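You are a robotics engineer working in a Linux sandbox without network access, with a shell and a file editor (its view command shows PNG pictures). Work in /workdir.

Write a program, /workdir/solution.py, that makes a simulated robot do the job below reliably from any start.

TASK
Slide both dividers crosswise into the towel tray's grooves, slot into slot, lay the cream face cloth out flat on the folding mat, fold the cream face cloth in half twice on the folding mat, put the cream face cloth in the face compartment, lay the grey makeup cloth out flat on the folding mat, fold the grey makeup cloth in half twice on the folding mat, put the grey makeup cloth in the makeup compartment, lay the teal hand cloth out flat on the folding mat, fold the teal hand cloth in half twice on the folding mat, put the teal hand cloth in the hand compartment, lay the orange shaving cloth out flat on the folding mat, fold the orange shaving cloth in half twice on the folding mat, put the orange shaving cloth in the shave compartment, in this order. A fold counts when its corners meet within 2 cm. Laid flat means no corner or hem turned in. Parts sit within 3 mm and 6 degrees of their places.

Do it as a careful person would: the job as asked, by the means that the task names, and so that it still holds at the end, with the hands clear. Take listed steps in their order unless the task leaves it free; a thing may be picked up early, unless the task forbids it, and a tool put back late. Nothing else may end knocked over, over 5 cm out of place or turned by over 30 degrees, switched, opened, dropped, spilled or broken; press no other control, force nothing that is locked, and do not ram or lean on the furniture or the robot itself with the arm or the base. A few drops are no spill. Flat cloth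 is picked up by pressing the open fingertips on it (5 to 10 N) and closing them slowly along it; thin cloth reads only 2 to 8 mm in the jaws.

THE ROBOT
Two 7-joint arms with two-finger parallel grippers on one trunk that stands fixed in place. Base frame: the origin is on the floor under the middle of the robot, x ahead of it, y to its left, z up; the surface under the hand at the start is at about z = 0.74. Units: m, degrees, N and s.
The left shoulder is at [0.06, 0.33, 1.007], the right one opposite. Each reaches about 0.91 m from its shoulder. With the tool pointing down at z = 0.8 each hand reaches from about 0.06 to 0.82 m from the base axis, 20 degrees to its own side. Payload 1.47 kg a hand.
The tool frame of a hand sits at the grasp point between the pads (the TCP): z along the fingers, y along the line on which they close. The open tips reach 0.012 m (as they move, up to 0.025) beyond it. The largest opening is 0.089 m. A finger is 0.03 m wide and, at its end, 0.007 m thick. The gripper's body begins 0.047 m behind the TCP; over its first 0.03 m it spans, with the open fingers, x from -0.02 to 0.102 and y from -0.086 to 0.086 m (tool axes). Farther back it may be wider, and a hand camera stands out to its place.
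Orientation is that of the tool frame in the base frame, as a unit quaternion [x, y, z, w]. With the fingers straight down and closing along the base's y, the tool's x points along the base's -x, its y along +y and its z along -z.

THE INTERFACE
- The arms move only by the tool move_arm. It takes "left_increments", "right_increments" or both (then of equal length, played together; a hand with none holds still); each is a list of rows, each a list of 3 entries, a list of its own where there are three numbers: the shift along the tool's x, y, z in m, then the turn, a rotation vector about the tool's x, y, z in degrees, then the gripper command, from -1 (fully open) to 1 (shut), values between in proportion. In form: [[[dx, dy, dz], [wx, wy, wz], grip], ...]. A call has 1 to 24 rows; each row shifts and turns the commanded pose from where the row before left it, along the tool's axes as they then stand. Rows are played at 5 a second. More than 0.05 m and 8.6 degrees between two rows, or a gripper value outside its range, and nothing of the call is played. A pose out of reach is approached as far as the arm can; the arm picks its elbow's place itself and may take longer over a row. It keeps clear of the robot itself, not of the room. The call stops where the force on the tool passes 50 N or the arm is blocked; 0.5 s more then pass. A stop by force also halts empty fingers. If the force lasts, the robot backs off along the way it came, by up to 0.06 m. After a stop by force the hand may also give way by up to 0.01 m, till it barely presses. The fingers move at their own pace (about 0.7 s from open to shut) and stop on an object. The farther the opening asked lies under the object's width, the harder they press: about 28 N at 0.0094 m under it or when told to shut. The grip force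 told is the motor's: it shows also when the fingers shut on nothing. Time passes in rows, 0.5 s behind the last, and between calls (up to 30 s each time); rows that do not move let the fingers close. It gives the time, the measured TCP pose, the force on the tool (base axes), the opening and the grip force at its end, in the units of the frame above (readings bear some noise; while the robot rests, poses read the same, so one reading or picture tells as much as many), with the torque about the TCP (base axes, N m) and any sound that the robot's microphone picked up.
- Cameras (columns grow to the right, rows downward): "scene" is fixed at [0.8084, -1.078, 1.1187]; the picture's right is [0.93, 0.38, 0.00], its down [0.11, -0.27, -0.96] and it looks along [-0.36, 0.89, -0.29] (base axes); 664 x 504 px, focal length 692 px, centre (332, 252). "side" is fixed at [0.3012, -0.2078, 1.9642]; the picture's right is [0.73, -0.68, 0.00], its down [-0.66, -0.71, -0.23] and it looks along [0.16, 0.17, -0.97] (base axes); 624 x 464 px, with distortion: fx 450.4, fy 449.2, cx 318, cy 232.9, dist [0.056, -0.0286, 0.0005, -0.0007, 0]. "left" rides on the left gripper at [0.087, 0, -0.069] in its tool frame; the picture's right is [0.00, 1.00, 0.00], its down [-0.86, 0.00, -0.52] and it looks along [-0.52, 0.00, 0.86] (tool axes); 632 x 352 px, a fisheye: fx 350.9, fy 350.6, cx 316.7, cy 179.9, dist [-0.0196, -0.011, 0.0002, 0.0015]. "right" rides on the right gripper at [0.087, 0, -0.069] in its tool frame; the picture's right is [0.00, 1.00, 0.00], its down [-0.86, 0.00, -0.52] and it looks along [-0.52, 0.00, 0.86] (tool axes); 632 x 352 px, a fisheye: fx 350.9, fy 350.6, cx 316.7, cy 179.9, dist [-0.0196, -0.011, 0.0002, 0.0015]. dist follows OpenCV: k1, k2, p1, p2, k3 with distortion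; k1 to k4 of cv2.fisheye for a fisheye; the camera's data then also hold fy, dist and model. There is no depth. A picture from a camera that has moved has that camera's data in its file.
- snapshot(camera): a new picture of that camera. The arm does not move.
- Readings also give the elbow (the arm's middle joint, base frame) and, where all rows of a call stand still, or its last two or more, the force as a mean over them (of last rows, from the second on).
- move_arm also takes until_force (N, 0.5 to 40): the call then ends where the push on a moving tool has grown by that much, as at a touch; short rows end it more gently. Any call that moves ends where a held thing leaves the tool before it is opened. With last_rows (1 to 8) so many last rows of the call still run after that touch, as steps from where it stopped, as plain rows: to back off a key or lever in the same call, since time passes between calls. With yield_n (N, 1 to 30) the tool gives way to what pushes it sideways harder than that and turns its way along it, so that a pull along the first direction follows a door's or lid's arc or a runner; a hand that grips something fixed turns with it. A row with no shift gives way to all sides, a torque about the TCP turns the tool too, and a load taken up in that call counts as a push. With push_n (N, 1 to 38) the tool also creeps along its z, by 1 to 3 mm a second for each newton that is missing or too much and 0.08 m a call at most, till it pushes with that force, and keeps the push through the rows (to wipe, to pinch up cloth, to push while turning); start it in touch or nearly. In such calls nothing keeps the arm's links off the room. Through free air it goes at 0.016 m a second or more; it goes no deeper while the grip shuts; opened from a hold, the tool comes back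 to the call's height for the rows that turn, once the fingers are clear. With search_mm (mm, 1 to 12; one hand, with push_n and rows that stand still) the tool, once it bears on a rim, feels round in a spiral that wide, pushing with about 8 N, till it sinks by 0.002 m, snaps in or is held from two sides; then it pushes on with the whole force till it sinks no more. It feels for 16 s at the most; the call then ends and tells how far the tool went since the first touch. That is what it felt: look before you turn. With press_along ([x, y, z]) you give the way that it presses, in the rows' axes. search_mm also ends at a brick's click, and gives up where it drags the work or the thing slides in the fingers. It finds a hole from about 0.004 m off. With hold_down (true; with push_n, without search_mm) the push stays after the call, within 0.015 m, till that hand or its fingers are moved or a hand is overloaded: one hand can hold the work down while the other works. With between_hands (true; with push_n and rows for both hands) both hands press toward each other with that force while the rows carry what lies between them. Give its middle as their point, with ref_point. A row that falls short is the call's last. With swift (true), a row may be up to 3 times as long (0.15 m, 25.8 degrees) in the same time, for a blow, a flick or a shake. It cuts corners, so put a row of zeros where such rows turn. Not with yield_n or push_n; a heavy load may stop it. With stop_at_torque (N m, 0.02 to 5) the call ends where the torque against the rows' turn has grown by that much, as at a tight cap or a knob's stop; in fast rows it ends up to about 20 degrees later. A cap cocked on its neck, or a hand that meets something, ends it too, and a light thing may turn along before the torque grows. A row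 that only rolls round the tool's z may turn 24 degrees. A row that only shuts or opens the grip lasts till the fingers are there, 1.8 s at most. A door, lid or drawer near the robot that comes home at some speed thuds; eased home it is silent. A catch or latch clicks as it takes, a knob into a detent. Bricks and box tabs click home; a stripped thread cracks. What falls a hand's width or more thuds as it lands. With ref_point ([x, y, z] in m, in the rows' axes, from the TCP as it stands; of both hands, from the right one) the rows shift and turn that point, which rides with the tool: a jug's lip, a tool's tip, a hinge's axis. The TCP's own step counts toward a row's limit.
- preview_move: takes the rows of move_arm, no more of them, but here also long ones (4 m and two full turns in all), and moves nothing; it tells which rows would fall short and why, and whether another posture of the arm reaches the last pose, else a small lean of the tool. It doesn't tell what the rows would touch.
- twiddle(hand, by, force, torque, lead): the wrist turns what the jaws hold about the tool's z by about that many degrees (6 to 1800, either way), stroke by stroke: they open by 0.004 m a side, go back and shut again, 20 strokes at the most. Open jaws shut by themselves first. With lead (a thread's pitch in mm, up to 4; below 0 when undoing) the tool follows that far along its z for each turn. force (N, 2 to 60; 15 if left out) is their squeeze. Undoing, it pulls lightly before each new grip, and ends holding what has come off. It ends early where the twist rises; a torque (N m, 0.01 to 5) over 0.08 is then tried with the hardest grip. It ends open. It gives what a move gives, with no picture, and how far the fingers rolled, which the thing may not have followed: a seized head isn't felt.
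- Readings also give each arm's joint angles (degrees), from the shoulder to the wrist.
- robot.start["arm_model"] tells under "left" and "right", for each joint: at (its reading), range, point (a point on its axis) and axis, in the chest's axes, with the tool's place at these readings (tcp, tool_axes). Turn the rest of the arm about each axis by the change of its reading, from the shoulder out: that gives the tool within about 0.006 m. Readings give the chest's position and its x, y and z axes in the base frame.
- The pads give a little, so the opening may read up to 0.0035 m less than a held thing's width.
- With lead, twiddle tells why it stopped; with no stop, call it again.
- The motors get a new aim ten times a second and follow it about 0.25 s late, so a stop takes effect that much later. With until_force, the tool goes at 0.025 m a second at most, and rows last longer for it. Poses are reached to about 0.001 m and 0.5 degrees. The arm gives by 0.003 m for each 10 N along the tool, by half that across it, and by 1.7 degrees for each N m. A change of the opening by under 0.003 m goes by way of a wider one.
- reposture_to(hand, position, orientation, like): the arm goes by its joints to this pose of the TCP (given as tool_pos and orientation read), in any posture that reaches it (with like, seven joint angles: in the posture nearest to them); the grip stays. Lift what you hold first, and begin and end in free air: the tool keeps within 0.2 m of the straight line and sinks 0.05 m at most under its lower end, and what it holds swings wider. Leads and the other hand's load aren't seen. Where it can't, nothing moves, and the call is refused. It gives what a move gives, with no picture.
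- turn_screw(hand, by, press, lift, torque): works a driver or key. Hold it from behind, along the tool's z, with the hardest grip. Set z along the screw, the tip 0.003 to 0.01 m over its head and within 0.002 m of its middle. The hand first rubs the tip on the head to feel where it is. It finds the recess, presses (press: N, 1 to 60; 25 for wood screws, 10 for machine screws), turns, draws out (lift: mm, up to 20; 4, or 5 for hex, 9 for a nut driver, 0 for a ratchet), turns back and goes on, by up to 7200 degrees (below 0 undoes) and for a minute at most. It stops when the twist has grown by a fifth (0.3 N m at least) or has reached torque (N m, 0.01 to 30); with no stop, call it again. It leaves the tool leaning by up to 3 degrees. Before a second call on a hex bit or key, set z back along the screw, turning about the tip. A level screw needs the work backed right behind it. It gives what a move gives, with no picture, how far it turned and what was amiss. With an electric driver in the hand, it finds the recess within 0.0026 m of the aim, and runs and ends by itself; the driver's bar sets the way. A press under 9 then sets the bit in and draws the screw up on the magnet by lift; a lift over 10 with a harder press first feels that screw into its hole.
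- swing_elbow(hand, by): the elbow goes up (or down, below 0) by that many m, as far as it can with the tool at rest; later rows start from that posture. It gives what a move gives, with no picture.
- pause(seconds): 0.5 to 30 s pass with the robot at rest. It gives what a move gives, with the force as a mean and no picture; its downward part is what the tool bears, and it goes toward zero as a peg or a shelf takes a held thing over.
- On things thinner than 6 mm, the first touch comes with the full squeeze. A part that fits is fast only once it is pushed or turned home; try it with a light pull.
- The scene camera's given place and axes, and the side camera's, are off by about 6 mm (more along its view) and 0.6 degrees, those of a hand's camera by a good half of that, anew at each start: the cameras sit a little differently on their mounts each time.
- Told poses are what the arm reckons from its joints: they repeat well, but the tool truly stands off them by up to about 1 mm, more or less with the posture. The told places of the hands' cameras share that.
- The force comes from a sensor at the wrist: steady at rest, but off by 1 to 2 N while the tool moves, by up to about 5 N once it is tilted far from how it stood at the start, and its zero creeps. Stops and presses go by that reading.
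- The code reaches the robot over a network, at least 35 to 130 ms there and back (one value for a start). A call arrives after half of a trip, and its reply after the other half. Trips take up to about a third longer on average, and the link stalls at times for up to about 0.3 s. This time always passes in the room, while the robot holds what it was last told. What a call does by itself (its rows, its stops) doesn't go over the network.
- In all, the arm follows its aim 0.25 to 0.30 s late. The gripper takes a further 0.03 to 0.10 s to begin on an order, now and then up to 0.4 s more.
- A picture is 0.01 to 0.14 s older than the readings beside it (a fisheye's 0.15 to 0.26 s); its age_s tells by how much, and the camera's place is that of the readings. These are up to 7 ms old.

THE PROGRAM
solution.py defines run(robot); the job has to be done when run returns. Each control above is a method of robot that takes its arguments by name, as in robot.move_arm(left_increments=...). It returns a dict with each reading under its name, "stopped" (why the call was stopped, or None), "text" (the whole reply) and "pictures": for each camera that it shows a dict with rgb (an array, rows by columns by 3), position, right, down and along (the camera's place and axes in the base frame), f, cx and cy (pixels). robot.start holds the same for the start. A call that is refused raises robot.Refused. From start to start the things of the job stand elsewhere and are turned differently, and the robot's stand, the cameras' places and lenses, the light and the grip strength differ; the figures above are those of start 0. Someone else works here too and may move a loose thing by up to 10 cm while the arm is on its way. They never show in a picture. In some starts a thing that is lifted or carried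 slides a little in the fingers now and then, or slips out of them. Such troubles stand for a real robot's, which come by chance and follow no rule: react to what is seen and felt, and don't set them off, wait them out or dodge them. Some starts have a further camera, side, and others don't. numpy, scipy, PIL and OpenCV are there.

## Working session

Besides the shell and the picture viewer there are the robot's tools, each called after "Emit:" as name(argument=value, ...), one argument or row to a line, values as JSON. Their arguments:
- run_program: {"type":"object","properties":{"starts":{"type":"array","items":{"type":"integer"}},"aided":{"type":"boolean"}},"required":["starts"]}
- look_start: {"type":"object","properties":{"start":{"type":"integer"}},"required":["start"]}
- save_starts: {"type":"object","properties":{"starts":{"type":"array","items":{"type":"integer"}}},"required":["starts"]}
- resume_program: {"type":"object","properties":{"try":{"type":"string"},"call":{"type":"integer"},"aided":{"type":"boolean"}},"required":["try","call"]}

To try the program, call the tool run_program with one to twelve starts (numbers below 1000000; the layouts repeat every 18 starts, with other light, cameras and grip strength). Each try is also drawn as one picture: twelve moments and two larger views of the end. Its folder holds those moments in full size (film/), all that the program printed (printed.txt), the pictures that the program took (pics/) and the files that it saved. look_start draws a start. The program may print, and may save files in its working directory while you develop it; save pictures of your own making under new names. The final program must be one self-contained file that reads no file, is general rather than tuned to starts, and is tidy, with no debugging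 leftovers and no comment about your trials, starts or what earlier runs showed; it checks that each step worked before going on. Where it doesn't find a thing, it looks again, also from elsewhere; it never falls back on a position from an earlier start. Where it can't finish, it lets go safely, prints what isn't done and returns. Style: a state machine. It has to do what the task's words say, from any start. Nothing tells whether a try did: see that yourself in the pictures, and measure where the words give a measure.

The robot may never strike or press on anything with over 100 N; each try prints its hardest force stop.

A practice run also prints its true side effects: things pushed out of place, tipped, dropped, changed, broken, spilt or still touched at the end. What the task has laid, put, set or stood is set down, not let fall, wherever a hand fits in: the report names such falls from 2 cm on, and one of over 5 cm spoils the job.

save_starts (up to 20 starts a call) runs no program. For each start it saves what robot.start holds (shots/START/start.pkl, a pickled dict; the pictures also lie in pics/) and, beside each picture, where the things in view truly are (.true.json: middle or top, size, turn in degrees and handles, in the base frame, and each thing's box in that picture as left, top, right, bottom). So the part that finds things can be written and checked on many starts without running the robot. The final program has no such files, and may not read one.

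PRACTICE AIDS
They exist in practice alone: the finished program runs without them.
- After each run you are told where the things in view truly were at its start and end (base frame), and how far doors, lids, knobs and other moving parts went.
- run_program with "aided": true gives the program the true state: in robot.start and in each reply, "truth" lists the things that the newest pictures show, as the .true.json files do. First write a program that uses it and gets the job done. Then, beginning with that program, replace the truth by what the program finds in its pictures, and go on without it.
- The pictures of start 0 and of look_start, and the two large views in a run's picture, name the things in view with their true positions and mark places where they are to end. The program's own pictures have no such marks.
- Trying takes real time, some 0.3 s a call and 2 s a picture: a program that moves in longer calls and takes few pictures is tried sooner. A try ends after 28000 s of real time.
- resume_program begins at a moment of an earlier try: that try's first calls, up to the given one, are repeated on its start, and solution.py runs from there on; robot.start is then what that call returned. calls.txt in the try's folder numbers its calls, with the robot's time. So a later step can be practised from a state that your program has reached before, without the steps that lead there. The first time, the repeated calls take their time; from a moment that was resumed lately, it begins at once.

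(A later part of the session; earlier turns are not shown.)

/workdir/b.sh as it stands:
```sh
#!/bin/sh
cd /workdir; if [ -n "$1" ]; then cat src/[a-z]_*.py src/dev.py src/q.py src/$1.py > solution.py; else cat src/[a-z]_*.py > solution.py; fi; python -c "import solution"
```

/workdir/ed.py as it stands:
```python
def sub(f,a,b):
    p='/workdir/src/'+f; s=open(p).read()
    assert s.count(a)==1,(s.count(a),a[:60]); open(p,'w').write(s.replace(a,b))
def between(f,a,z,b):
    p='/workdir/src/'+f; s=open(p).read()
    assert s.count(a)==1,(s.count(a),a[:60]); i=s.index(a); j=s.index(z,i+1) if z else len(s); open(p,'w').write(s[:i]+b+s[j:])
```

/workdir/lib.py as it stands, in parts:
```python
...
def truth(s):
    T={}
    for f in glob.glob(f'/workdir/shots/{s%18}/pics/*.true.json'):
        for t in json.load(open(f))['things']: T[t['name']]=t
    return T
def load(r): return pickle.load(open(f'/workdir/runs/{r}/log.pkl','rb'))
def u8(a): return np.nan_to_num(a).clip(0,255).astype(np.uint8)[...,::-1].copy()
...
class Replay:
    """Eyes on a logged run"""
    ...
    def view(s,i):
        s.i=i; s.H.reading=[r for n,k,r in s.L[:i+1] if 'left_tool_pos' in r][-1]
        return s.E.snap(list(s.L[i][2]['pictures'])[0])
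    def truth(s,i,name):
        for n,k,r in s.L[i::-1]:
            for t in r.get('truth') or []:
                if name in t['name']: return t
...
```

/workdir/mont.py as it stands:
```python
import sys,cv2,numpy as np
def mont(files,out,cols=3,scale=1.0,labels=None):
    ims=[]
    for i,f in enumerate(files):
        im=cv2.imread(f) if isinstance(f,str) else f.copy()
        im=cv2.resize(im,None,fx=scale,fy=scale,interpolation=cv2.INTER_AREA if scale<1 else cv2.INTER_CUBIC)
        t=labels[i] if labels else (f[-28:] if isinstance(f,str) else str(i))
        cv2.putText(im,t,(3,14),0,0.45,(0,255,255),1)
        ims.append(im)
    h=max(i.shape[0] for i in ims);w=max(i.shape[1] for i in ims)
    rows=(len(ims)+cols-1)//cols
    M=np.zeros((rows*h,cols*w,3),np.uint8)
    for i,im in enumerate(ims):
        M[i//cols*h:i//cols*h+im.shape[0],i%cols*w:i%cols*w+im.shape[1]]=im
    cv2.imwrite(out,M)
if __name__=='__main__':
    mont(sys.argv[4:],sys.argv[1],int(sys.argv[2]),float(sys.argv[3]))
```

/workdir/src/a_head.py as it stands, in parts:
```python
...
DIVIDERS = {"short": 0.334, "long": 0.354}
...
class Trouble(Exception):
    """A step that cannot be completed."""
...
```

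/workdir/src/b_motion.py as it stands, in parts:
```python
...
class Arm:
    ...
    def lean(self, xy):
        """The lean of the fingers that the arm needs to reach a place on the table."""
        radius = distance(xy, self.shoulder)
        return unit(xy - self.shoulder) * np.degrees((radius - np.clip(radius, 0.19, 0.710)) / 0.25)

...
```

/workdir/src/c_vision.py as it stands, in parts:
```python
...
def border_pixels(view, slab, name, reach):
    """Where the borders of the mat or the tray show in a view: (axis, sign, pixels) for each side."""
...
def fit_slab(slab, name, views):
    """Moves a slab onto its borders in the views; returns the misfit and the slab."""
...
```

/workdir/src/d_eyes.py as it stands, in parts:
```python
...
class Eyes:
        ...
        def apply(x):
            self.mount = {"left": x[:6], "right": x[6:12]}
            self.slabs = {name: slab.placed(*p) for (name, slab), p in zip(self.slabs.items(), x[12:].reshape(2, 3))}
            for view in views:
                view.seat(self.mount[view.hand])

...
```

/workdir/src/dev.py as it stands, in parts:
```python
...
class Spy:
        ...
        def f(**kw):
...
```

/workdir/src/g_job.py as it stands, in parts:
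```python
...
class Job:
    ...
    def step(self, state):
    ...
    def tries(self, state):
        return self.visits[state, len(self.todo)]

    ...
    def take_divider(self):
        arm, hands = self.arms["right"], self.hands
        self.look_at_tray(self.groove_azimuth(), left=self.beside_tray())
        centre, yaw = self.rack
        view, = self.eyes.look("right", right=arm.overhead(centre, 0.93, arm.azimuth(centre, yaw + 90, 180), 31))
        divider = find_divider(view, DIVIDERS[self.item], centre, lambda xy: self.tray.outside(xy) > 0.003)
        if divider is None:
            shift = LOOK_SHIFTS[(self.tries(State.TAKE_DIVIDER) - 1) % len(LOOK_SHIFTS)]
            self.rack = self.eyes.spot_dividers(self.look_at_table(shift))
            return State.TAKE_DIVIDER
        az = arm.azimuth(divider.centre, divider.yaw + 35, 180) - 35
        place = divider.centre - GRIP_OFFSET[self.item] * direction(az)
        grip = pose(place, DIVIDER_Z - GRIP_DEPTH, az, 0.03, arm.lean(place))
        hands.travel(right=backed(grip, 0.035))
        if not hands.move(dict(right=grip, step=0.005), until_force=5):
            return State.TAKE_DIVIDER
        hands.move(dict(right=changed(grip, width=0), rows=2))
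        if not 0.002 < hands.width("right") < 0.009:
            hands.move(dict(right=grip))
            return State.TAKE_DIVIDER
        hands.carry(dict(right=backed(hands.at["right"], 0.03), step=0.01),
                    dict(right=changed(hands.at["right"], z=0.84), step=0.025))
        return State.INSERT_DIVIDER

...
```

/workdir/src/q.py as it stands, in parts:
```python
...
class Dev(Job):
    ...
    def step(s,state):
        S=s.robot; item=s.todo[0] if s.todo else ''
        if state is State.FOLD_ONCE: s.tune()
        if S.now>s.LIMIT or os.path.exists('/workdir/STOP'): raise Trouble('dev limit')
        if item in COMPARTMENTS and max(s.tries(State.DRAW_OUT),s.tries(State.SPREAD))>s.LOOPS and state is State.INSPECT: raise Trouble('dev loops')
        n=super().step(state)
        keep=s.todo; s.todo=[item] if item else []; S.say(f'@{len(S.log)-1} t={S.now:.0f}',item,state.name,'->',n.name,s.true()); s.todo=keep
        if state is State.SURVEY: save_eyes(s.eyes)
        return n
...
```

```bash
cd /workdir; sed -n 13,25p runs/013_start2001/trace.txt | cut -c1-260; python - <<'E'
from lib import *
L=load('013_start2001'); print([r['text'][:500] for n,k,r in L if 'until_force' in k][0])
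E
```

```text
#13 snap t=16.9 w=2 camera=right  
@13 t=17 short SURVEY -> TAKE_DIVIDER [215. -29.  -1.] yaw-90.0 tilt0 trayyaw-90.0
#14 move t=22.1 w=3 l=10 r=10 swift=True L[0.4299,-0.0862,1.0116] F[0.0,0.1,-0.6] w0.0888 g0.1 R[0.4288,-0.366,1.0606] F[-0.4,-1.0,0.9] w0.0888 g0.1  
#15 snap t=22.1 w=1 camera=right  
#16 move t=24.4 w=1 r=8 swift=True R[0.6194,-0.4191,0.9401] F[0.1,0.0,-0.2] w0.0888 g0.0  
#17 snap t=24.4 w=1 camera=right  
#18 move t=26.9 w=2 r=9 swift=True R[0.6429,-0.4202,0.8284] F[-0.2,-0.3,0.4] w0.0296 g0.0  
#19 move t=29.3 w=2 r=8 until_force=5 R[0.6446,-0.4213,0.7971] F[-0.3,-0.1,0.5] w0.0296 g0.0 stopped in row 8 (right hand): the force on the tool changed by as much as was asked; the  {'stopped in row 8 (right hand)': "the force on the tool changed by as much 
@19 t=29 short TAKE_DIVIDER -> TAKE_DIVIDER [215. -29.  -1.] yaw-90.0 tilt0 trayyaw-90.0
#20 move t=31.7 w=2 l=9 r=9 swift=True L[0.4293,-0.0857,1.0114] F[-0.2,-0.1,-1.0] w0.0888 g0.0 R[0.4279,-0.3653,1.0599] F[-0.6,-0.7,1.3] w0.0888 g0.1  
#21 snap t=31.7 w=1 camera=right  
#22 move t=34.0 w=2 r=8 swift=True R[0.6189,-0.4194,0.9401] F[-0.2,0.1,0.0] w0.0888 g0.1  
#23 snap t=34.0 w=1 camera=right  
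time: 29.3
left_tool_pos: [0.4296, -0.0861, 1.0116]
left_orientation: [0.694, 0.695, -0.135, 0.135]
left_force: [-0.4, -0.1, -1.0]
left_ft_torque: [-0.03, -0.06, 0.03]
left_grip_width: 0.0888
left_finger_force: 0.0
left_joint angles: [18.0, 4.7, 25.9, 110.1, 17.6, 51.5, 124.4]
left_elbow: [0.1211, 0.2858, 1.2951]
right_tool_pos: [0.6446, -0.4213, 0.7971]
right_orientation: [-0.707, 0.707, 0.001, 0.0]
right_force: [-0.3, -0.1, 0.5]
right_ft_torque: [0.0, -0.05, 0.0]
right_grip_width: 0.0296
right
```

```bash
cd /workdir; python - <<'E'
from lib import *
for s in (2001,2006,2009):
    L=load(f'013_start{s}'); X=[r for n,k,r in L if 'until_force' in k]; print([(r['right_tool_pos'][2],r['stopped'][11:17]) for r in X[:5]])
print(X[0]['text'][700:1500])
L=load('010_start3'); print([(i,r['right_tool_pos'][2],r['right_force'][2],(r['stopped'] or '')[11:18]) for i,(n,k,r) in enumerate(L) if 'until_force' in k])
E
```

```text
[(0.7971, 'row 8 '), (0.797, 'row 8 '), (0.7972, 'row 8 '), (0.797, 'row 7 '), (0.7973, 'row 7 ')]
[(0.7969, 'row 7 '), (0.7969, 'row 7 '), (0.7969, 'row 7 '), (0.797, 'row 7 '), (0.797, 'row 7 ')]
[(0.7972, 'row 7 '), (0.7968, 'row 8 '), (0.797, 'row 7 '), (0.797, 'row 7 '), (0.7969, 'row 8 ')]
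[0.0002, 0.0001, 1.0071]
chest axes: [[1.0, 0.0, 0.0], [0.0, 1.0, 0.0], [0.0, 0.0, 1.0]]
stopped in row 7 (right hand): the force on the tool changed by as much as was asked; the commanded pose now lies on the row's line, as far along as the tool got
[(28, 0.7917, 0.0, ''), (37, 0.8266, -0.3, 'row 5 ('), (39, 0.8279, 0.3, 'row 5 ('), (41, 0.8277, 1.0, 'row 5 ('), (43, 0.8269, -0.3, 'row 5 ('), (45, 0.8276, 1.0, 'row 5 ('), (47, 0.7928, 0.9, 'row 16 '), (55, 0.7926, 0.1, ''), (64, 0.8145, 0.9, 'row 10 '), (66, 0.8143, 0.7, 'row 10 '), (68, 0.813, -0.8, 'row 10 '), (70, 0.8139, 0.5, 'row 10 '), (72, 0.8137, 0.6, 'row 10 '), (74, 0.8139, 0.5, 'row 10 ')]
```

```bash
cd /workdir; python - <<'E'
from lib import *
for run,i in (('013_start2001',19),('010_start3',28)):
    L=load(run); print(L[i][1]['right_increments'][:2],L[i][1].keys())
    for j in (i-2,i-1,i,i+2):
        r=L[j][2]
        if 'right_tool_pos' in r: print(j,r['time'],r['right_tool_pos'],r['right_orientation'],r['right_ft_torque'],r['right_grip_width'],r['right_joint angles'])
for s in (0,8,9,10,11):
    L=load(f'010_start{s}'); print([(r['right_tool_pos'][2],(r['stopped'] or '')[11:18]) for i,(n,k,r) in enumerate(L) if 'until_force' in k and len(k['right_increments'])==13])
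E
```

```text
[[[0.00013, -9.9e-05, 0.004463], [0.0102, 0.0304, -0.0154], 0.3258426966292135], [[0.000128, -9.8e-05, 0.004463], [0.0102, 0.0304, -0.0154], 0.3258426966292135]] dict_keys(['right_increments', 'until_force'])
18 26.9 [0.6429, -0.4202, 0.8284] [-0.706, 0.708, 0.002, 0.001] [0.05, -0.04, 0.0] 0.0296 [-3.8, 31.8, -6.0, 97.0, 4.2, 51.5, 78.6]
19 29.3 [0.6446, -0.4213, 0.7971] [-0.707, 0.707, 0.001, 0.0] [0.0, -0.05, 0.0] 0.0296 [-3.9, 35.0, -5.9, 97.4, 4.7, 47.9, 78.2]
[[[0.0, -0.0, 0.004769], [0.0, 0.0, 0.0], 0.3258426966292135], [[0.0, -0.0, 0.004769], [0.0, 0.0, 0.0], 0.3258426966292135]] dict_keys(['right_increments', 'until_force'])
26 35.9 [0.6463, -0.4184, 0.8564] [0.708, -0.706, 0.003, -0.002] [-0.1, 0.01, 0.0] 0.0304 [138.9, -36.6, -139.4, 94.3, -27.1, 58.9, 97.9]
28 39.3 [0.6451, -0.4204, 0.7917] [-0.707, 0.707, -0.003, -0.001] [-0.05, -0.03, 0.01] 0.0304 [140.0, -42.5, -141.9, 96.4, -32.1, 52.2, 101.0]
30 40.9 [0.6448, -0.4202, 0.7918] [-0.707, 0.707, 0.001, -0.003] [-0.06, -0.01, -0.01] 0.0047 [140.2, -42.8, -141.9, 95.8, -31.9, 53.1, 100.8]
[(0.7923, ''), (0.7928, '')]
[(0.7915, ''), (0.7916, '')]
[(0.7924, ''), (0.7925, '')]
[(0.7918, ''), (0.792, '')]
[(0.792, ''), (0.7928, '')]
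```

```bash
cd /workdir; python - <<'E'
from lib import *
L=load('010_start3'); ims=[]
p=L[3][2]['pictures']['left']['rgb']; ims.append(cv2.resize(u8(p[70:140,552:632]),None,fx=5,fy=5,interpolation=cv2.INTER_CUBIC))
for i in (29,32): ims.append(u8(L[i][2]['pictures']['right']['rgb'][:,130:500]*1.8))
mont(ims,'v/a.png',3,1)
E
grep -c . runs/013_start2001/calls.txt; sed -n 19,21p runs/013_start2001/calls.txt | cut -c1-300
```

```text
86
19 29.3 s move_arm
20 31.7 s move_arm
21 31.7 s snapshot
```

View /workdir/v/a.png

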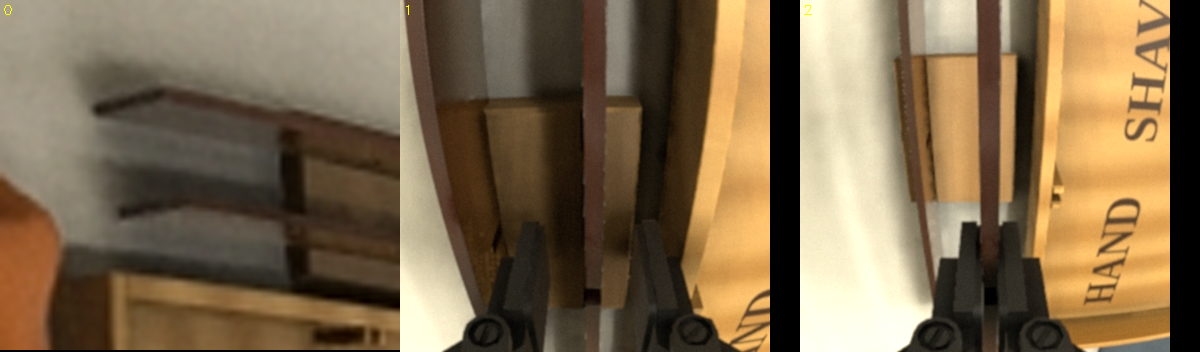

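```bash
cd /workdir; python - <<'E'
from ed import *
sub('g_job.py','az, 0.03, arm.lean(place))','az, 0.019, arm.lean(place))')
sub('q.py',"        n=super().step(state)","        if item in DIVIDERS and s.tries(state)>4: raise Trouble('dev loops')\n        n=super().step(state)")
E
./b.sh x1
```

```text
(no output)
```

Emit:
run_program(
  starts=[2006,2009],
  aided=true,
)

```text
start 2006: the program ran to its end; ended at 75 s after 53 calls; force stops 0; side effects: none; picture: runs/014_start2006/film.png
truly, at the start (base frame, m): short tray divider middle [0.745, -0.37, 0.766], turned -90.0 degrees; long tray divider middle [0.785, -0.37, 0.766], turned -90.0 degrees; cream face cloth middle [0.424, 0.329, 0.76], its own corners [[0.344, 0.283, 0.743], [0.433, 0.289, 0.743], [0.507, 0.273, 0.743], [0.39, 0.455, 0.749]], 38% lying open; folding mat top [0.465, 0.05, 0.743], turned -90.0 degrees; face compartment top [0.439, -0.255, 0.745], turned -90.0 degrees; grey makeup cloth middle [0.754, 0.41, 0.76], its own corners [[0.81, 0.337, 0.743], [0.792, 0.43, 0.742], [0.795, 0.499, 0.746], [0.633, 0.362, 0.749]], 37% lying open; makeup compartment top [0.439, -0.426, 0.745], turned -90.0 degrees; teal hand cloth middle [0.738, 0.182, 0.764], its own corners [[0.815, 0.28, 0.745], [0.811, 0.2, 0.743], [0.629, 0.15, 0.743], [0.691, 0.246, 0.743]], 26% lying open; hand compartment top [0.62, -0.255, 0.745], turned -90.0 degrees; orange shaving cloth middle [0.696, -0.061, 0.759], its own corners [[0.635, 0.019, 0.743], [0.651, -0.076, 0.743], [0.65, -0.151, 0.745], [0.822, -0.018, 0.749]], 39% lying open; shave compartment top [0.62, -0.426, 0.745], turned -90.0 degrees; bamboo towel tray middle [0.53, -0.34, 0.76], turned -90.0 degrees
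truly, at the end (base frame, m): short tray divider middle [0.548, -0.326, 0.766], turned -90.0 degrees; long tray divider middle [0.785, -0.37, 0.766], turned -90.0 degrees; cream face cloth middle [0.424, 0.329, 0.76], its own corners [[0.344, 0.283, 0.743], [0.433, 0.289, 0.743], [0.507, 0.273, 0.743], [0.39, 0.455, 0.749]], 38% lying open; folding mat top [0.465, 0.05, 0.743], turned -90.0 degrees; face compartment top [0.439, -0.255, 0.745], turned -90.0 degrees; grey makeup cloth middle [0.754, 0.41, 0.76], its own corners [[0.81, 0.337, 0.743], [0.792, 0.43, 0.742], [0.795, 0.499, 0.746], [0.633, 0.362, 0.749]], 37% lying open; makeup compartment top [0.439, -0.426, 0.745], turned -90.0 degrees; teal hand cloth middle [0.738, 0.182, 0.764], its own corners [[0.815, 0.28, 0.745], [0.811, 0.2, 0.743], [0.629, 0.15, 0.743], [0.691, 0.246, 0.743]], 26% lying open; hand compartment top [0.62, -0.255, 0.745], turned -90.0 degrees; orange shaving cloth middle [0.696, -0.061, 0.759], its own corners [[0.635, 0.019, 0.743], [0.651, -0.076, 0.743], [0.65, -0.151, 0.745], [0.822, -0.018, 0.749]], 39% lying open; shave compartment top [0.62, -0.426, 0.745], turned -90.0 degrees; bamboo towel tray middle [0.53, -0.34, 0.76], turned -90.0 degrees
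Not done: short, long, cream - dev loops
wall 129 began 16:16:33

start 2009: the program ran to its end; ended at 81 s after 52 calls; force stops 0; side effects: none; picture: runs/014_start2009/film.png
truly, at the start (base frame, m): short tray divider middle [0.645, -0.27, 0.766], turned -90.0 degrees; long tray divider middle [0.685, -0.27, 0.766], turned -90.0 degrees; cream face cloth middle [0.336, 0.432, 0.759], its own corners [[0.27, 0.365, 0.743], [0.356, 0.397, 0.742], [0.433, 0.41, 0.745], [0.274, 0.548, 0.75]], 36% lying open; folding mat top [0.365, 0.15, 0.743], turned -90.0 degrees; face compartment top [0.34, -0.155, 0.745], turned -90.0 degrees; grey makeup cloth middle [0.648, 0.498, 0.76], its own corners [[0.701, 0.423, 0.743], [0.687, 0.515, 0.743], [0.69, 0.585, 0.748], [0.531, 0.451, 0.749]], 37% lying open; makeup compartment top [0.34, -0.325, 0.745], turned -90.0 degrees; teal hand cloth middle [0.633, 0.289, 0.762], its own corners [[0.635, 0.364, 0.746], [0.694, 0.279, 0.743], [0.502, 0.245, 0.749], [0.71, 0.31, 0.77]], 25% lying open; hand compartment top [0.521, -0.155, 0.745], turned -90.0 degrees; orange shaving cloth middle [0.596, 0.04, 0.759], its own corners [[0.535, 0.119, 0.743], [0.551, 0.024, 0.743], [0.55, -0.051, 0.745], [0.722, 0.082, 0.749]], 39% lying open; shave compartment top [0.521, -0.325, 0.745], turned -90.0 degrees; bamboo towel tray middle [0.43, -0.24, 0.76], turned -90.0 degrees
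truly, at the end (base frame, m): short tray divider middle [0.427, -0.229, 0.786], turned -91.0 degrees; long tray divider middle [0.685, -0.27, 0.766], turned -90.0 degrees; cream face cloth middle [0.336, 0.432, 0.759], its own corners [[0.27, 0.365, 0.743], [0.356, 0.397, 0.742], [0.433, 0.41, 0.745], [0.274, 0.548, 0.75]], 36% lying open; folding mat top [0.365, 0.15, 0.743], turned -90.0 degrees; face compartment top [0.339, -0.157, 0.745], turned -90.0 degrees; grey makeup cloth middle [0.648, 0.498, 0.76], its own corners [[0.701, 0.423, 0.743], [0.687, 0.515, 0.743], [0.69, 0.585, 0.748], [0.531, 0.451, 0.749]], 37% lying open; makeup compartment top [0.339, -0.328, 0.745], turned -90.0 degrees; teal hand cloth middle [0.633, 0.289, 0.762], its own corners [[0.635, 0.364, 0.746], [0.694, 0.279, 0.743], [0.502, 0.245, 0.749], [0.71, 0.31, 0.77]], 25% lying open; hand compartment top [0.52, -0.157, 0.745], turned -90.0 degrees; orange shaving cloth middle [0.596, 0.04, 0.759], its own corners [[0.535, 0.119, 0.743], [0.551, 0.024, 0.743], [0.55, -0.051, 0.745], [0.722, 0.082, 0.749]], 39% lying open; shave compartment top [0.52, -0.328, 0.745], turned -90.0 degrees; bamboo towel tray middle [0.43, -0.243, 0.76], turned -90.0 degrees
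Not done: short, long, cream - dev loops
wall 140 began 16:16:34
```

```bash
cd /workdir; cat > tr.sh <<'E'
#!/bin/sh
for d in /workdir/runs/$1*; do echo "== ${d##*/}"; grep -E "^@|^   \.|stopped|reach|REFUSED|Error|repo" $d/trace.txt | grep -E "${2:-.}" | grep -v "as much as was asked" | sed 's/array//g; s/  */ /g; s/ trayyaw-90.0//' | cut -c1-${3:-230}; done
E
chmod +x tr.sh; ./tr.sh 014
```

```text
== 014_start2006
#1 repo t=4.0 w=4 hand=left L[0.4947,0.2701,1.1811] F[0.2,-0.4,0.3] w0.0889 g0.1 
#2 repo t=7.5 w=3 hand=right R[0.4941,-0.3297,1.1807] F[-0.3,-0.3,-0.7] w0.0889 g0.0 
@13 t=18 short SURVEY -> SURVEY [215. -29. -1.] yaw-90.0 tilt0
#14 repo t=23.3 w=4 hand=left L[0.4946,0.2709,1.1809] F[0.3,-0.4,0.4] w0.0889 g0.0 
#15 repo t=26.3 w=2 hand=right R[0.4941,-0.3301,1.1811] F[0.0,0.0,-0.5] w0.0889 g0.0 
@26 t=37 short SURVEY -> TAKE_DIVIDER [215. -29. -1.] yaw-90.0 tilt0
@34 t=52 short TAKE_DIVIDER -> INSERT_DIVIDER [214. -29. 70.] yaw-90.0 tilt0
@36 t=55 short INSERT_DIVIDER -> INSERT_DIVIDER [-1. 1. 63.] yaw-90.0 tilt6
@40 t=59 short INSERT_DIVIDER -> INSERT_DIVIDER [-1. 2. 62.] yaw-90.0 tilt6
@44 t=63 short INSERT_DIVIDER -> INSERT_DIVIDER [-2. 7. 63.] yaw-90.0 tilt6
@48 t=68 short INSERT_DIVIDER -> INSERT_DIVIDER [-2. -3. 62.] yaw-90.0 tilt6
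@52 t=72 short INSERT_DIVIDER -> INSERT_DIVIDER [ 0. 16. 62.] yaw-90.0 tilt6
== 014_start2009
#1 repo t=3.7 w=3 hand=left L[0.4938,0.27,1.1813] F[-0.1,-0.4,0.1] w0.0888 g0.0 
#2 repo t=7.5 w=3 hand=right R[0.4948,-0.3301,1.1811] F[0.0,-0.2,0.2] w0.0888 g0.0 
@13 t=18 short SURVEY -> TAKE_DIVIDER [214. -30. -1.] yaw-90.0 tilt0
@21 t=34 short TAKE_DIVIDER -> INSERT_DIVIDER [212. -29. 70.] yaw-90.0 tilt0
@23 t=36 short INSERT_DIVIDER -> INSERT_DIVIDER [-2. 3. 63.] yaw-90.0 tilt6
 . dip False 0.064 | [-3. 5. 40.] yaw-90.0 tilt6
@29 t=44 short INSERT_DIVIDER -> INSERT_DIVIDER [-3. 4. 65.] yaw-90.0 tilt6
 . dip True 0.0583 | [-3. 11. 31.] yaw-90.0 tilt7
 . wall -0.0042 0.0825 | [-2. 6. 32.] yaw-90.0 tilt7
 . level False 0.2258 | [-2. 8. 18.] yaw-90.0 tilt6
@37 t=57 short INSERT_DIVIDER -> INSERT_DIVIDER [-3. 8. 63.] yaw-90.0 tilt6
 . dip False 0.2 | [-3. -2. 42.] yaw-90.0 tilt1
@43 t=65 short INSERT_DIVIDER -> INSERT_DIVIDER [-2. -2. 64.] yaw-90.0 tilt2
 . dip True 0.0825 | [-2. 18. 32.] yaw-90.0 tilt2
 . wall -0.0058 0.0906 | [-2. 6. 32.] yaw-90.0 tilt2
 . level False 0.0949 | [-2. 10. 18.] yaw-90.0 tilt6
@51 t=79 short INSERT_DIVIDER -> INSERT_DIVIDER [-3. 10. 63.] yaw-90.0 tilt6
```

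```bash
cd /workdir; sed -n 24,46p runs/014_start2009/trace.txt | cut -c1-150; cat > t6.py <<'E'
from lib import *
for s,i0 in ((2006,0),(2009,0)):
    R=Replay(f'014_start{s}'); I=[i for i,(n,k,r) in enumerate(R.L) if n=='snapshot']
    V=[R.view(i) for i in I[:7]]
    print([(n,round(fit_slab(sl,n,V)[0],4),sl.centre,round(sl.yaw,2)) for n,sl in R.E.slabs.items()],(R.E.mount['left']*1e3).round(1),(R.E.mount['right']*1e3).round(1))
    for i in I[7:]:
        if i<14 or (s==2006 and i<27): continue
        v=R.view(i); m,f=fit_slab(R.E.slabs['tray'],'tray',[v]); print(i,v.hand,round(m,4),((f.centre-R.truth(i,'face comp')['top'][:2]-[.0905,-.0855])*1e3).round(1),round(f.yaw,2),[len(p) for a,g,p in border_pixels(v,f,'tray',.008)])
E
python t6.py
```

```text
#22 move t=36.4 w=4 r=8 R[0.4288,-0.2418,0.859] F[0.4,0.3,-0.4] w0.0048 g27.0  
#23 snap t=36.4 w=3 camera=left  
@23 t=36 short INSERT_DIVIDER -> INSERT_DIVIDER [-2.  3. 63.] yaw-90.0 tilt6 trayyaw-90.0
#24 move t=38.4 w=3 l=6 r=6 swift=True L[0.4281,0.0657,1.011] F[-0.3,-0.1,-0.1] w0.0888 g0.0 R[0.4281,-0.2096,1.0733] F[-1.1,0.8,0.1] w0.0048 g26.6  
#25 snap t=38.4 w=1 camera=right  
#26 move t=40.7 w=4 r=8 R[0.428,-0.2411,0.8574] F[0.1,0.2,-0.3] w0.0048 g26.6  
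#27 snap t=40.7 w=1 camera=left  
#28 move t=43.1 w=3 r=8 until_force=2.5 R[0.4274,-0.2403,0.8382] F[0.5,0.7,-0.2] w0.0048 g26.5 stopped in row 8 (right hand): the force on the tool ch
   . dip False 0.064 | [-3.  5. 40.] yaw-90.0 tilt6 trayyaw-90.0
#29 move t=44.1 w=2 r=2 R[0.4269,-0.2406,0.8642] F[0.1,0.5,-0.2] w0.0048 g27.0  
@29 t=44 short INSERT_DIVIDER -> INSERT_DIVIDER [-3.  4. 65.] yaw-90.0 tilt6 trayyaw-90.0
#30 move t=46.0 w=2 l=6 r=6 swift=True L[0.4279,0.0646,1.0111] F[-0.1,-0.3,0.0] w0.0888 g0.1 R[0.4283,-0.2102,1.0722] F[-1.1,0.7,0.0] w0.0048 g27.0  
#31 snap t=46.0 w=1 camera=right  
#32 move t=48.3 w=3 r=8 R[0.4283,-0.2346,0.8575] F[0.5,0.3,-0.4] w0.0048 g26.7  
#33 snap t=48.3 w=2 camera=left  
#34 move t=50.7 w=4 r=8 until_force=2.5 R[0.4271,-0.2346,0.8316] F[0.9,0.1,-0.6] w0.0048 g27.3  
   . dip True 0.0583 | [-3. 11. 31.] yaw-90.0 tilt7 trayyaw-90.0
#35 move t=53.3 w=5 r=15 until_force=2.5 R[0.4275,-0.2416,0.8322] F[0.3,0.9,-0.4] w0.0048 g26.6 stopped in row 10 (right hand): the force on the tool 
   . wall -0.0042 0.0825 | [-2.  6. 32.] yaw-90.0 tilt7 trayyaw-90.0
#36 move t=55.9 w=5 r=10 until_force=4 R[0.428,-0.2362,0.8191] F[0.4,0.6,0.8] w0.0048 g27.0 stopped in row 10 (right hand): the force on the tool chan
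   . level False 0.2258 | [-2.  8. 18.] yaw-90.0 tilt6 trayyaw-90.0
#37 move t=57.4 w=3 r=4 R[0.4276,-0.2363,0.8648] F[0.4,0.4,-0.4] w0.0048 g26.0  
@37 t=57 short INSERT_DIVIDER -> INSERT_DIVIDER [-3.  8. 63.] yaw-90.0 tilt6 trayyaw-90.0
[('mat', np.float64(0.0009), array([0.463, 0.051]), 0.08), ('tray', np.float64(0.0004), array([ 0.528, -0.339]), 0.01)] [-3.5 -1.6 -0.2  4.6  6.9 -2.8] [  1.8   0.2 -10.7  -0.    1.8   1.4]
28 right 0.0002 [-1.  2.] 0.14 [6, 23, 20, 30]
30 right inf [-1.1  1.4] 0.01 [0, 0, 5]
36 left inf [-1.1  1.4] 0.01 [22, 27, 0]
38 right 0.0003 [-1.2  1.8] 0.15 [22, 30, 7, 27]
40 left inf [-1.1  1.4] 0.01 [22, 28, 1]
42 right 0.0002 [-1.3  1.6] 0.15 [21, 30, 6, 28]
44 left inf [-1.1  1.4] 0.01 [22, 26, 2]
46 right 0.0003 [-1.3  1.9] 0.12 [21, 30, 6, 28]
48 left inf [-1.1  1.4] 0.01 [22, 28, 2]
50 right 0.0004 [-1.3  2.1] 0.13 [21, 30, 6, 28]
52 left inf [-1.1  1.4] 0.01 [21, 27, 1]
[('mat', np.float64(0.0004), array([0.363, 0.15 ]), -0.01), ('tray', np.float64(0.0003), array([ 0.428, -0.24 ]), -0.02)] [-1.2  0.3  5.  -4.4  2.6  2.1] [-0.5 -2.  -6.1  1.4 -4.7  5.8]
15 right 0.0001 [-2.3  1.3] 0.03 [6, 23, 20, 30]
17 right inf [-2.8  0.9] -0.02 [0, 2, 1]
23 left inf [-0.8  4.1] 0.01 [21, 30, 2]
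25 right 0.0003 [-2.6  0.9] -0.0 [21, 30, 8, 28]
27 left 0.0015 [-0.7  4.8] -0.09 [21, 30, 7]
31 right 0.0004 [-1.6  0.9] 0.02 [21, 30, 8, 28]
33 left 0.0018 [0.3 4.5] -0.04 [21, 30, 8]
39 right 0.0005 [-1.9  0.9] 0.02 [21, 30, 8, 28]
41 left 0.0018 [0.1 4.7] -0.12 [21, 30, 6]
45 right 0.0003 [-1.6  0.8] -0.02 [21, 30, 7, 28]
47 left 0.0014 [0.2 3.2] -0.11 [21, 30, 7]
```

```bash
cd /workdir; cat > inhand.py <<'E'
from lib import *
import sys
for d in sorted(glob.glob(f'runs/{sys.argv[1]}*')):
    R=Replay(d[5:]); print(d)
    for i,(n,k,r) in enumerate(R.L):
        if n=='move_arm' and .003<r['right_grip_width']<.0055 and r['right_tool_pos'][1]<R.E.slabs['tray'].centre[1]+.1:
            for nm in DIVIDERS:
                t=R.truth(i,nm); o=Rotation.from_quat(r['right_orientation']).inv().apply(np.array(t['centre'])-r['right_tool_pos'])
                if abs(o[1])<.005 and abs(o[2])<.05: print(' ',i,r['time'],nm,(o*1e3).round(1),t['tilt'],t['foot_top_z'],[x for x in k if 'incr' not in x],'S' if r['stopped'] else '',r['right_ft_torque'])
E
python inhand.py 014
```

```text
runs/014_start2006
  33 50.6 short [ 0.9 -0.8 27.9] 0 [0.744, 0.789] []  [-0.01, -0.05, -0.01]
  34 52.4 short [ 0.6 -0.4 27.5] 0 [0.815, 0.86] []  [-0.02, 0.02, -0.01]
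  35 54.7 short [ 1.4  0.1 27.3] 6 [0.792, 0.87] []  [0.06, 0.0, 0.0]
  37 56.6 short [ 0.5 -0.1 27.6] 25 [0.957, 1.139] ['swift']  [0.01, -0.03, 0.02]
  39 59.0 short [ 0.6 -0.  28. ] 6 [0.791, 0.869] []  [-0.02, 0.06, 0.0]
  41 61.0 short [ 1.1 -0.4 28. ] 25 [0.956, 1.138] ['swift']  [0.02, -0.04, 0.01]
  43 63.3 short [ 0.9 -0.  27.4] 6 [0.791, 0.87] []  [0.01, 0.05, 0.0]
  45 65.3 short [ 1.1 -0.1 27.6] 25 [0.956, 1.139] ['swift']  [-0.04, -0.04, 0.01]
  47 67.7 short [ 0.9 -0.6 27.7] 6 [0.79, 0.87] []  [0.0, 0.02, 0.0]
  49 69.6 short [ 0.9 -0.1 28.1] 25 [0.957, 1.138] ['swift']  [0.01, -0.04, 0.0]
  51 72.0 short [ 0.2 -0.5 28.2] 6 [0.791, 0.87] []  [0.0, 0.0, 0.0]
runs/014_start2009
  20 32.2 short [-0.8  0.  27.1] 1 [0.744, 0.789] []  [-0.05, -0.07, -0.02]
  21 34.2 short [-1.3 -0.1 27.7] 0 [0.816, 0.861] []  [-0.03, 0.0, 0.01]
  22 36.4 short [-1.1 -0.2 28.2] 6 [0.792, 0.87] []  [-0.05, 0.06, 0.0]
  24 38.4 short [-0.6  0.2 30.9] 24 [0.955, 1.134] ['swift']  [-0.08, -0.15, 0.07]
  26 40.7 short [-0.9  0.  31.7] 6 [0.786, 0.866] []  [-0.05, 0.02, 0.0]
  28 43.1 short [-1.1  0.4 31.5] 6 [0.767, 0.847] ['until_force'] S [-0.07, 0.08, 0.01]
  29 44.1 short [-0.4 -0.2 31.4] 6 [0.792, 0.873] []  [-0.08, 0.04, 0.0]
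  30 46.0 short [-0.6  0.2 31.9] 24 [0.954, 1.133] ['swift']  [-0.07, -0.15, 0.08]
  32 48.3 short [-2.3 -0.6 33.9] 6 [0.783, 0.865] []  [-0.06, 0.07, 0.01]
  34 50.7 short [-1.8  0.1 34. ] 7 [0.756, 0.84] ['until_force']  [-0.03, 0.12, 0.01]
  35 53.3 short [-1.9 -0.5 33.6] 7 [0.756, 0.841] ['until_force'] S [-0.14, 0.05, 0.01]
  36 55.9 short [-2.6  0.1 34.1] 6 [0.745, 0.826] ['until_force'] S [-0.28, 0.02, 0.0]
  37 57.4 short [-3.   0.6 33.8] 6 [0.792, 0.87] []  [-0.07, 0.06, 0.0]
  38 59.2 short [-2.3 -0.6 33.8] 20 [0.962, 1.119] ['swift']  [-0.09, -0.09, 0.05]
  40 61.6 short [-2.7  0.1 33.8] 8 [0.78, 0.87] []  [-0.32, 0.04, 0.01]
  42 63.7 short [-0.5  0.3 33.5] 1 [0.782, 0.835] ['until_force'] S [-0.12, 0.04, 0.01]
  43 64.7 short [-0.4 -0.5 33.7] 2 [0.804, 0.86] []  [-0.06, 0.03, 0.0]
  44 66.5 short [-0.7  0.2 34.3] 29 [0.941, 1.144] ['swift']  [-0.08, -0.12, 0.06]
  46 68.9 short [-0.5 -0.3 34. ] 1 [0.797, 0.849] []  [-0.06, 0.1, 0.01]
  48 71.3 short [-1.1 -0.3 33.8] 2 [0.772, 0.826] ['until_force']  [-0.08, 0.02, 0.01]
  49 74.7 short [-0.4 -0.2 33.3] 2 [0.772, 0.826] ['until_force'] S [-0.07, 0.01, 0.01]
  50 77.4 short [-3.  -0.1 34.1] 6 [0.745, 0.826] ['until_force'] S [0.01, 0.05, -0.03]
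  51 78.8 short [-3.2  0.1 33.2] 6 [0.792, 0.87] []  [-0.09, 0.07, 0.0]
```

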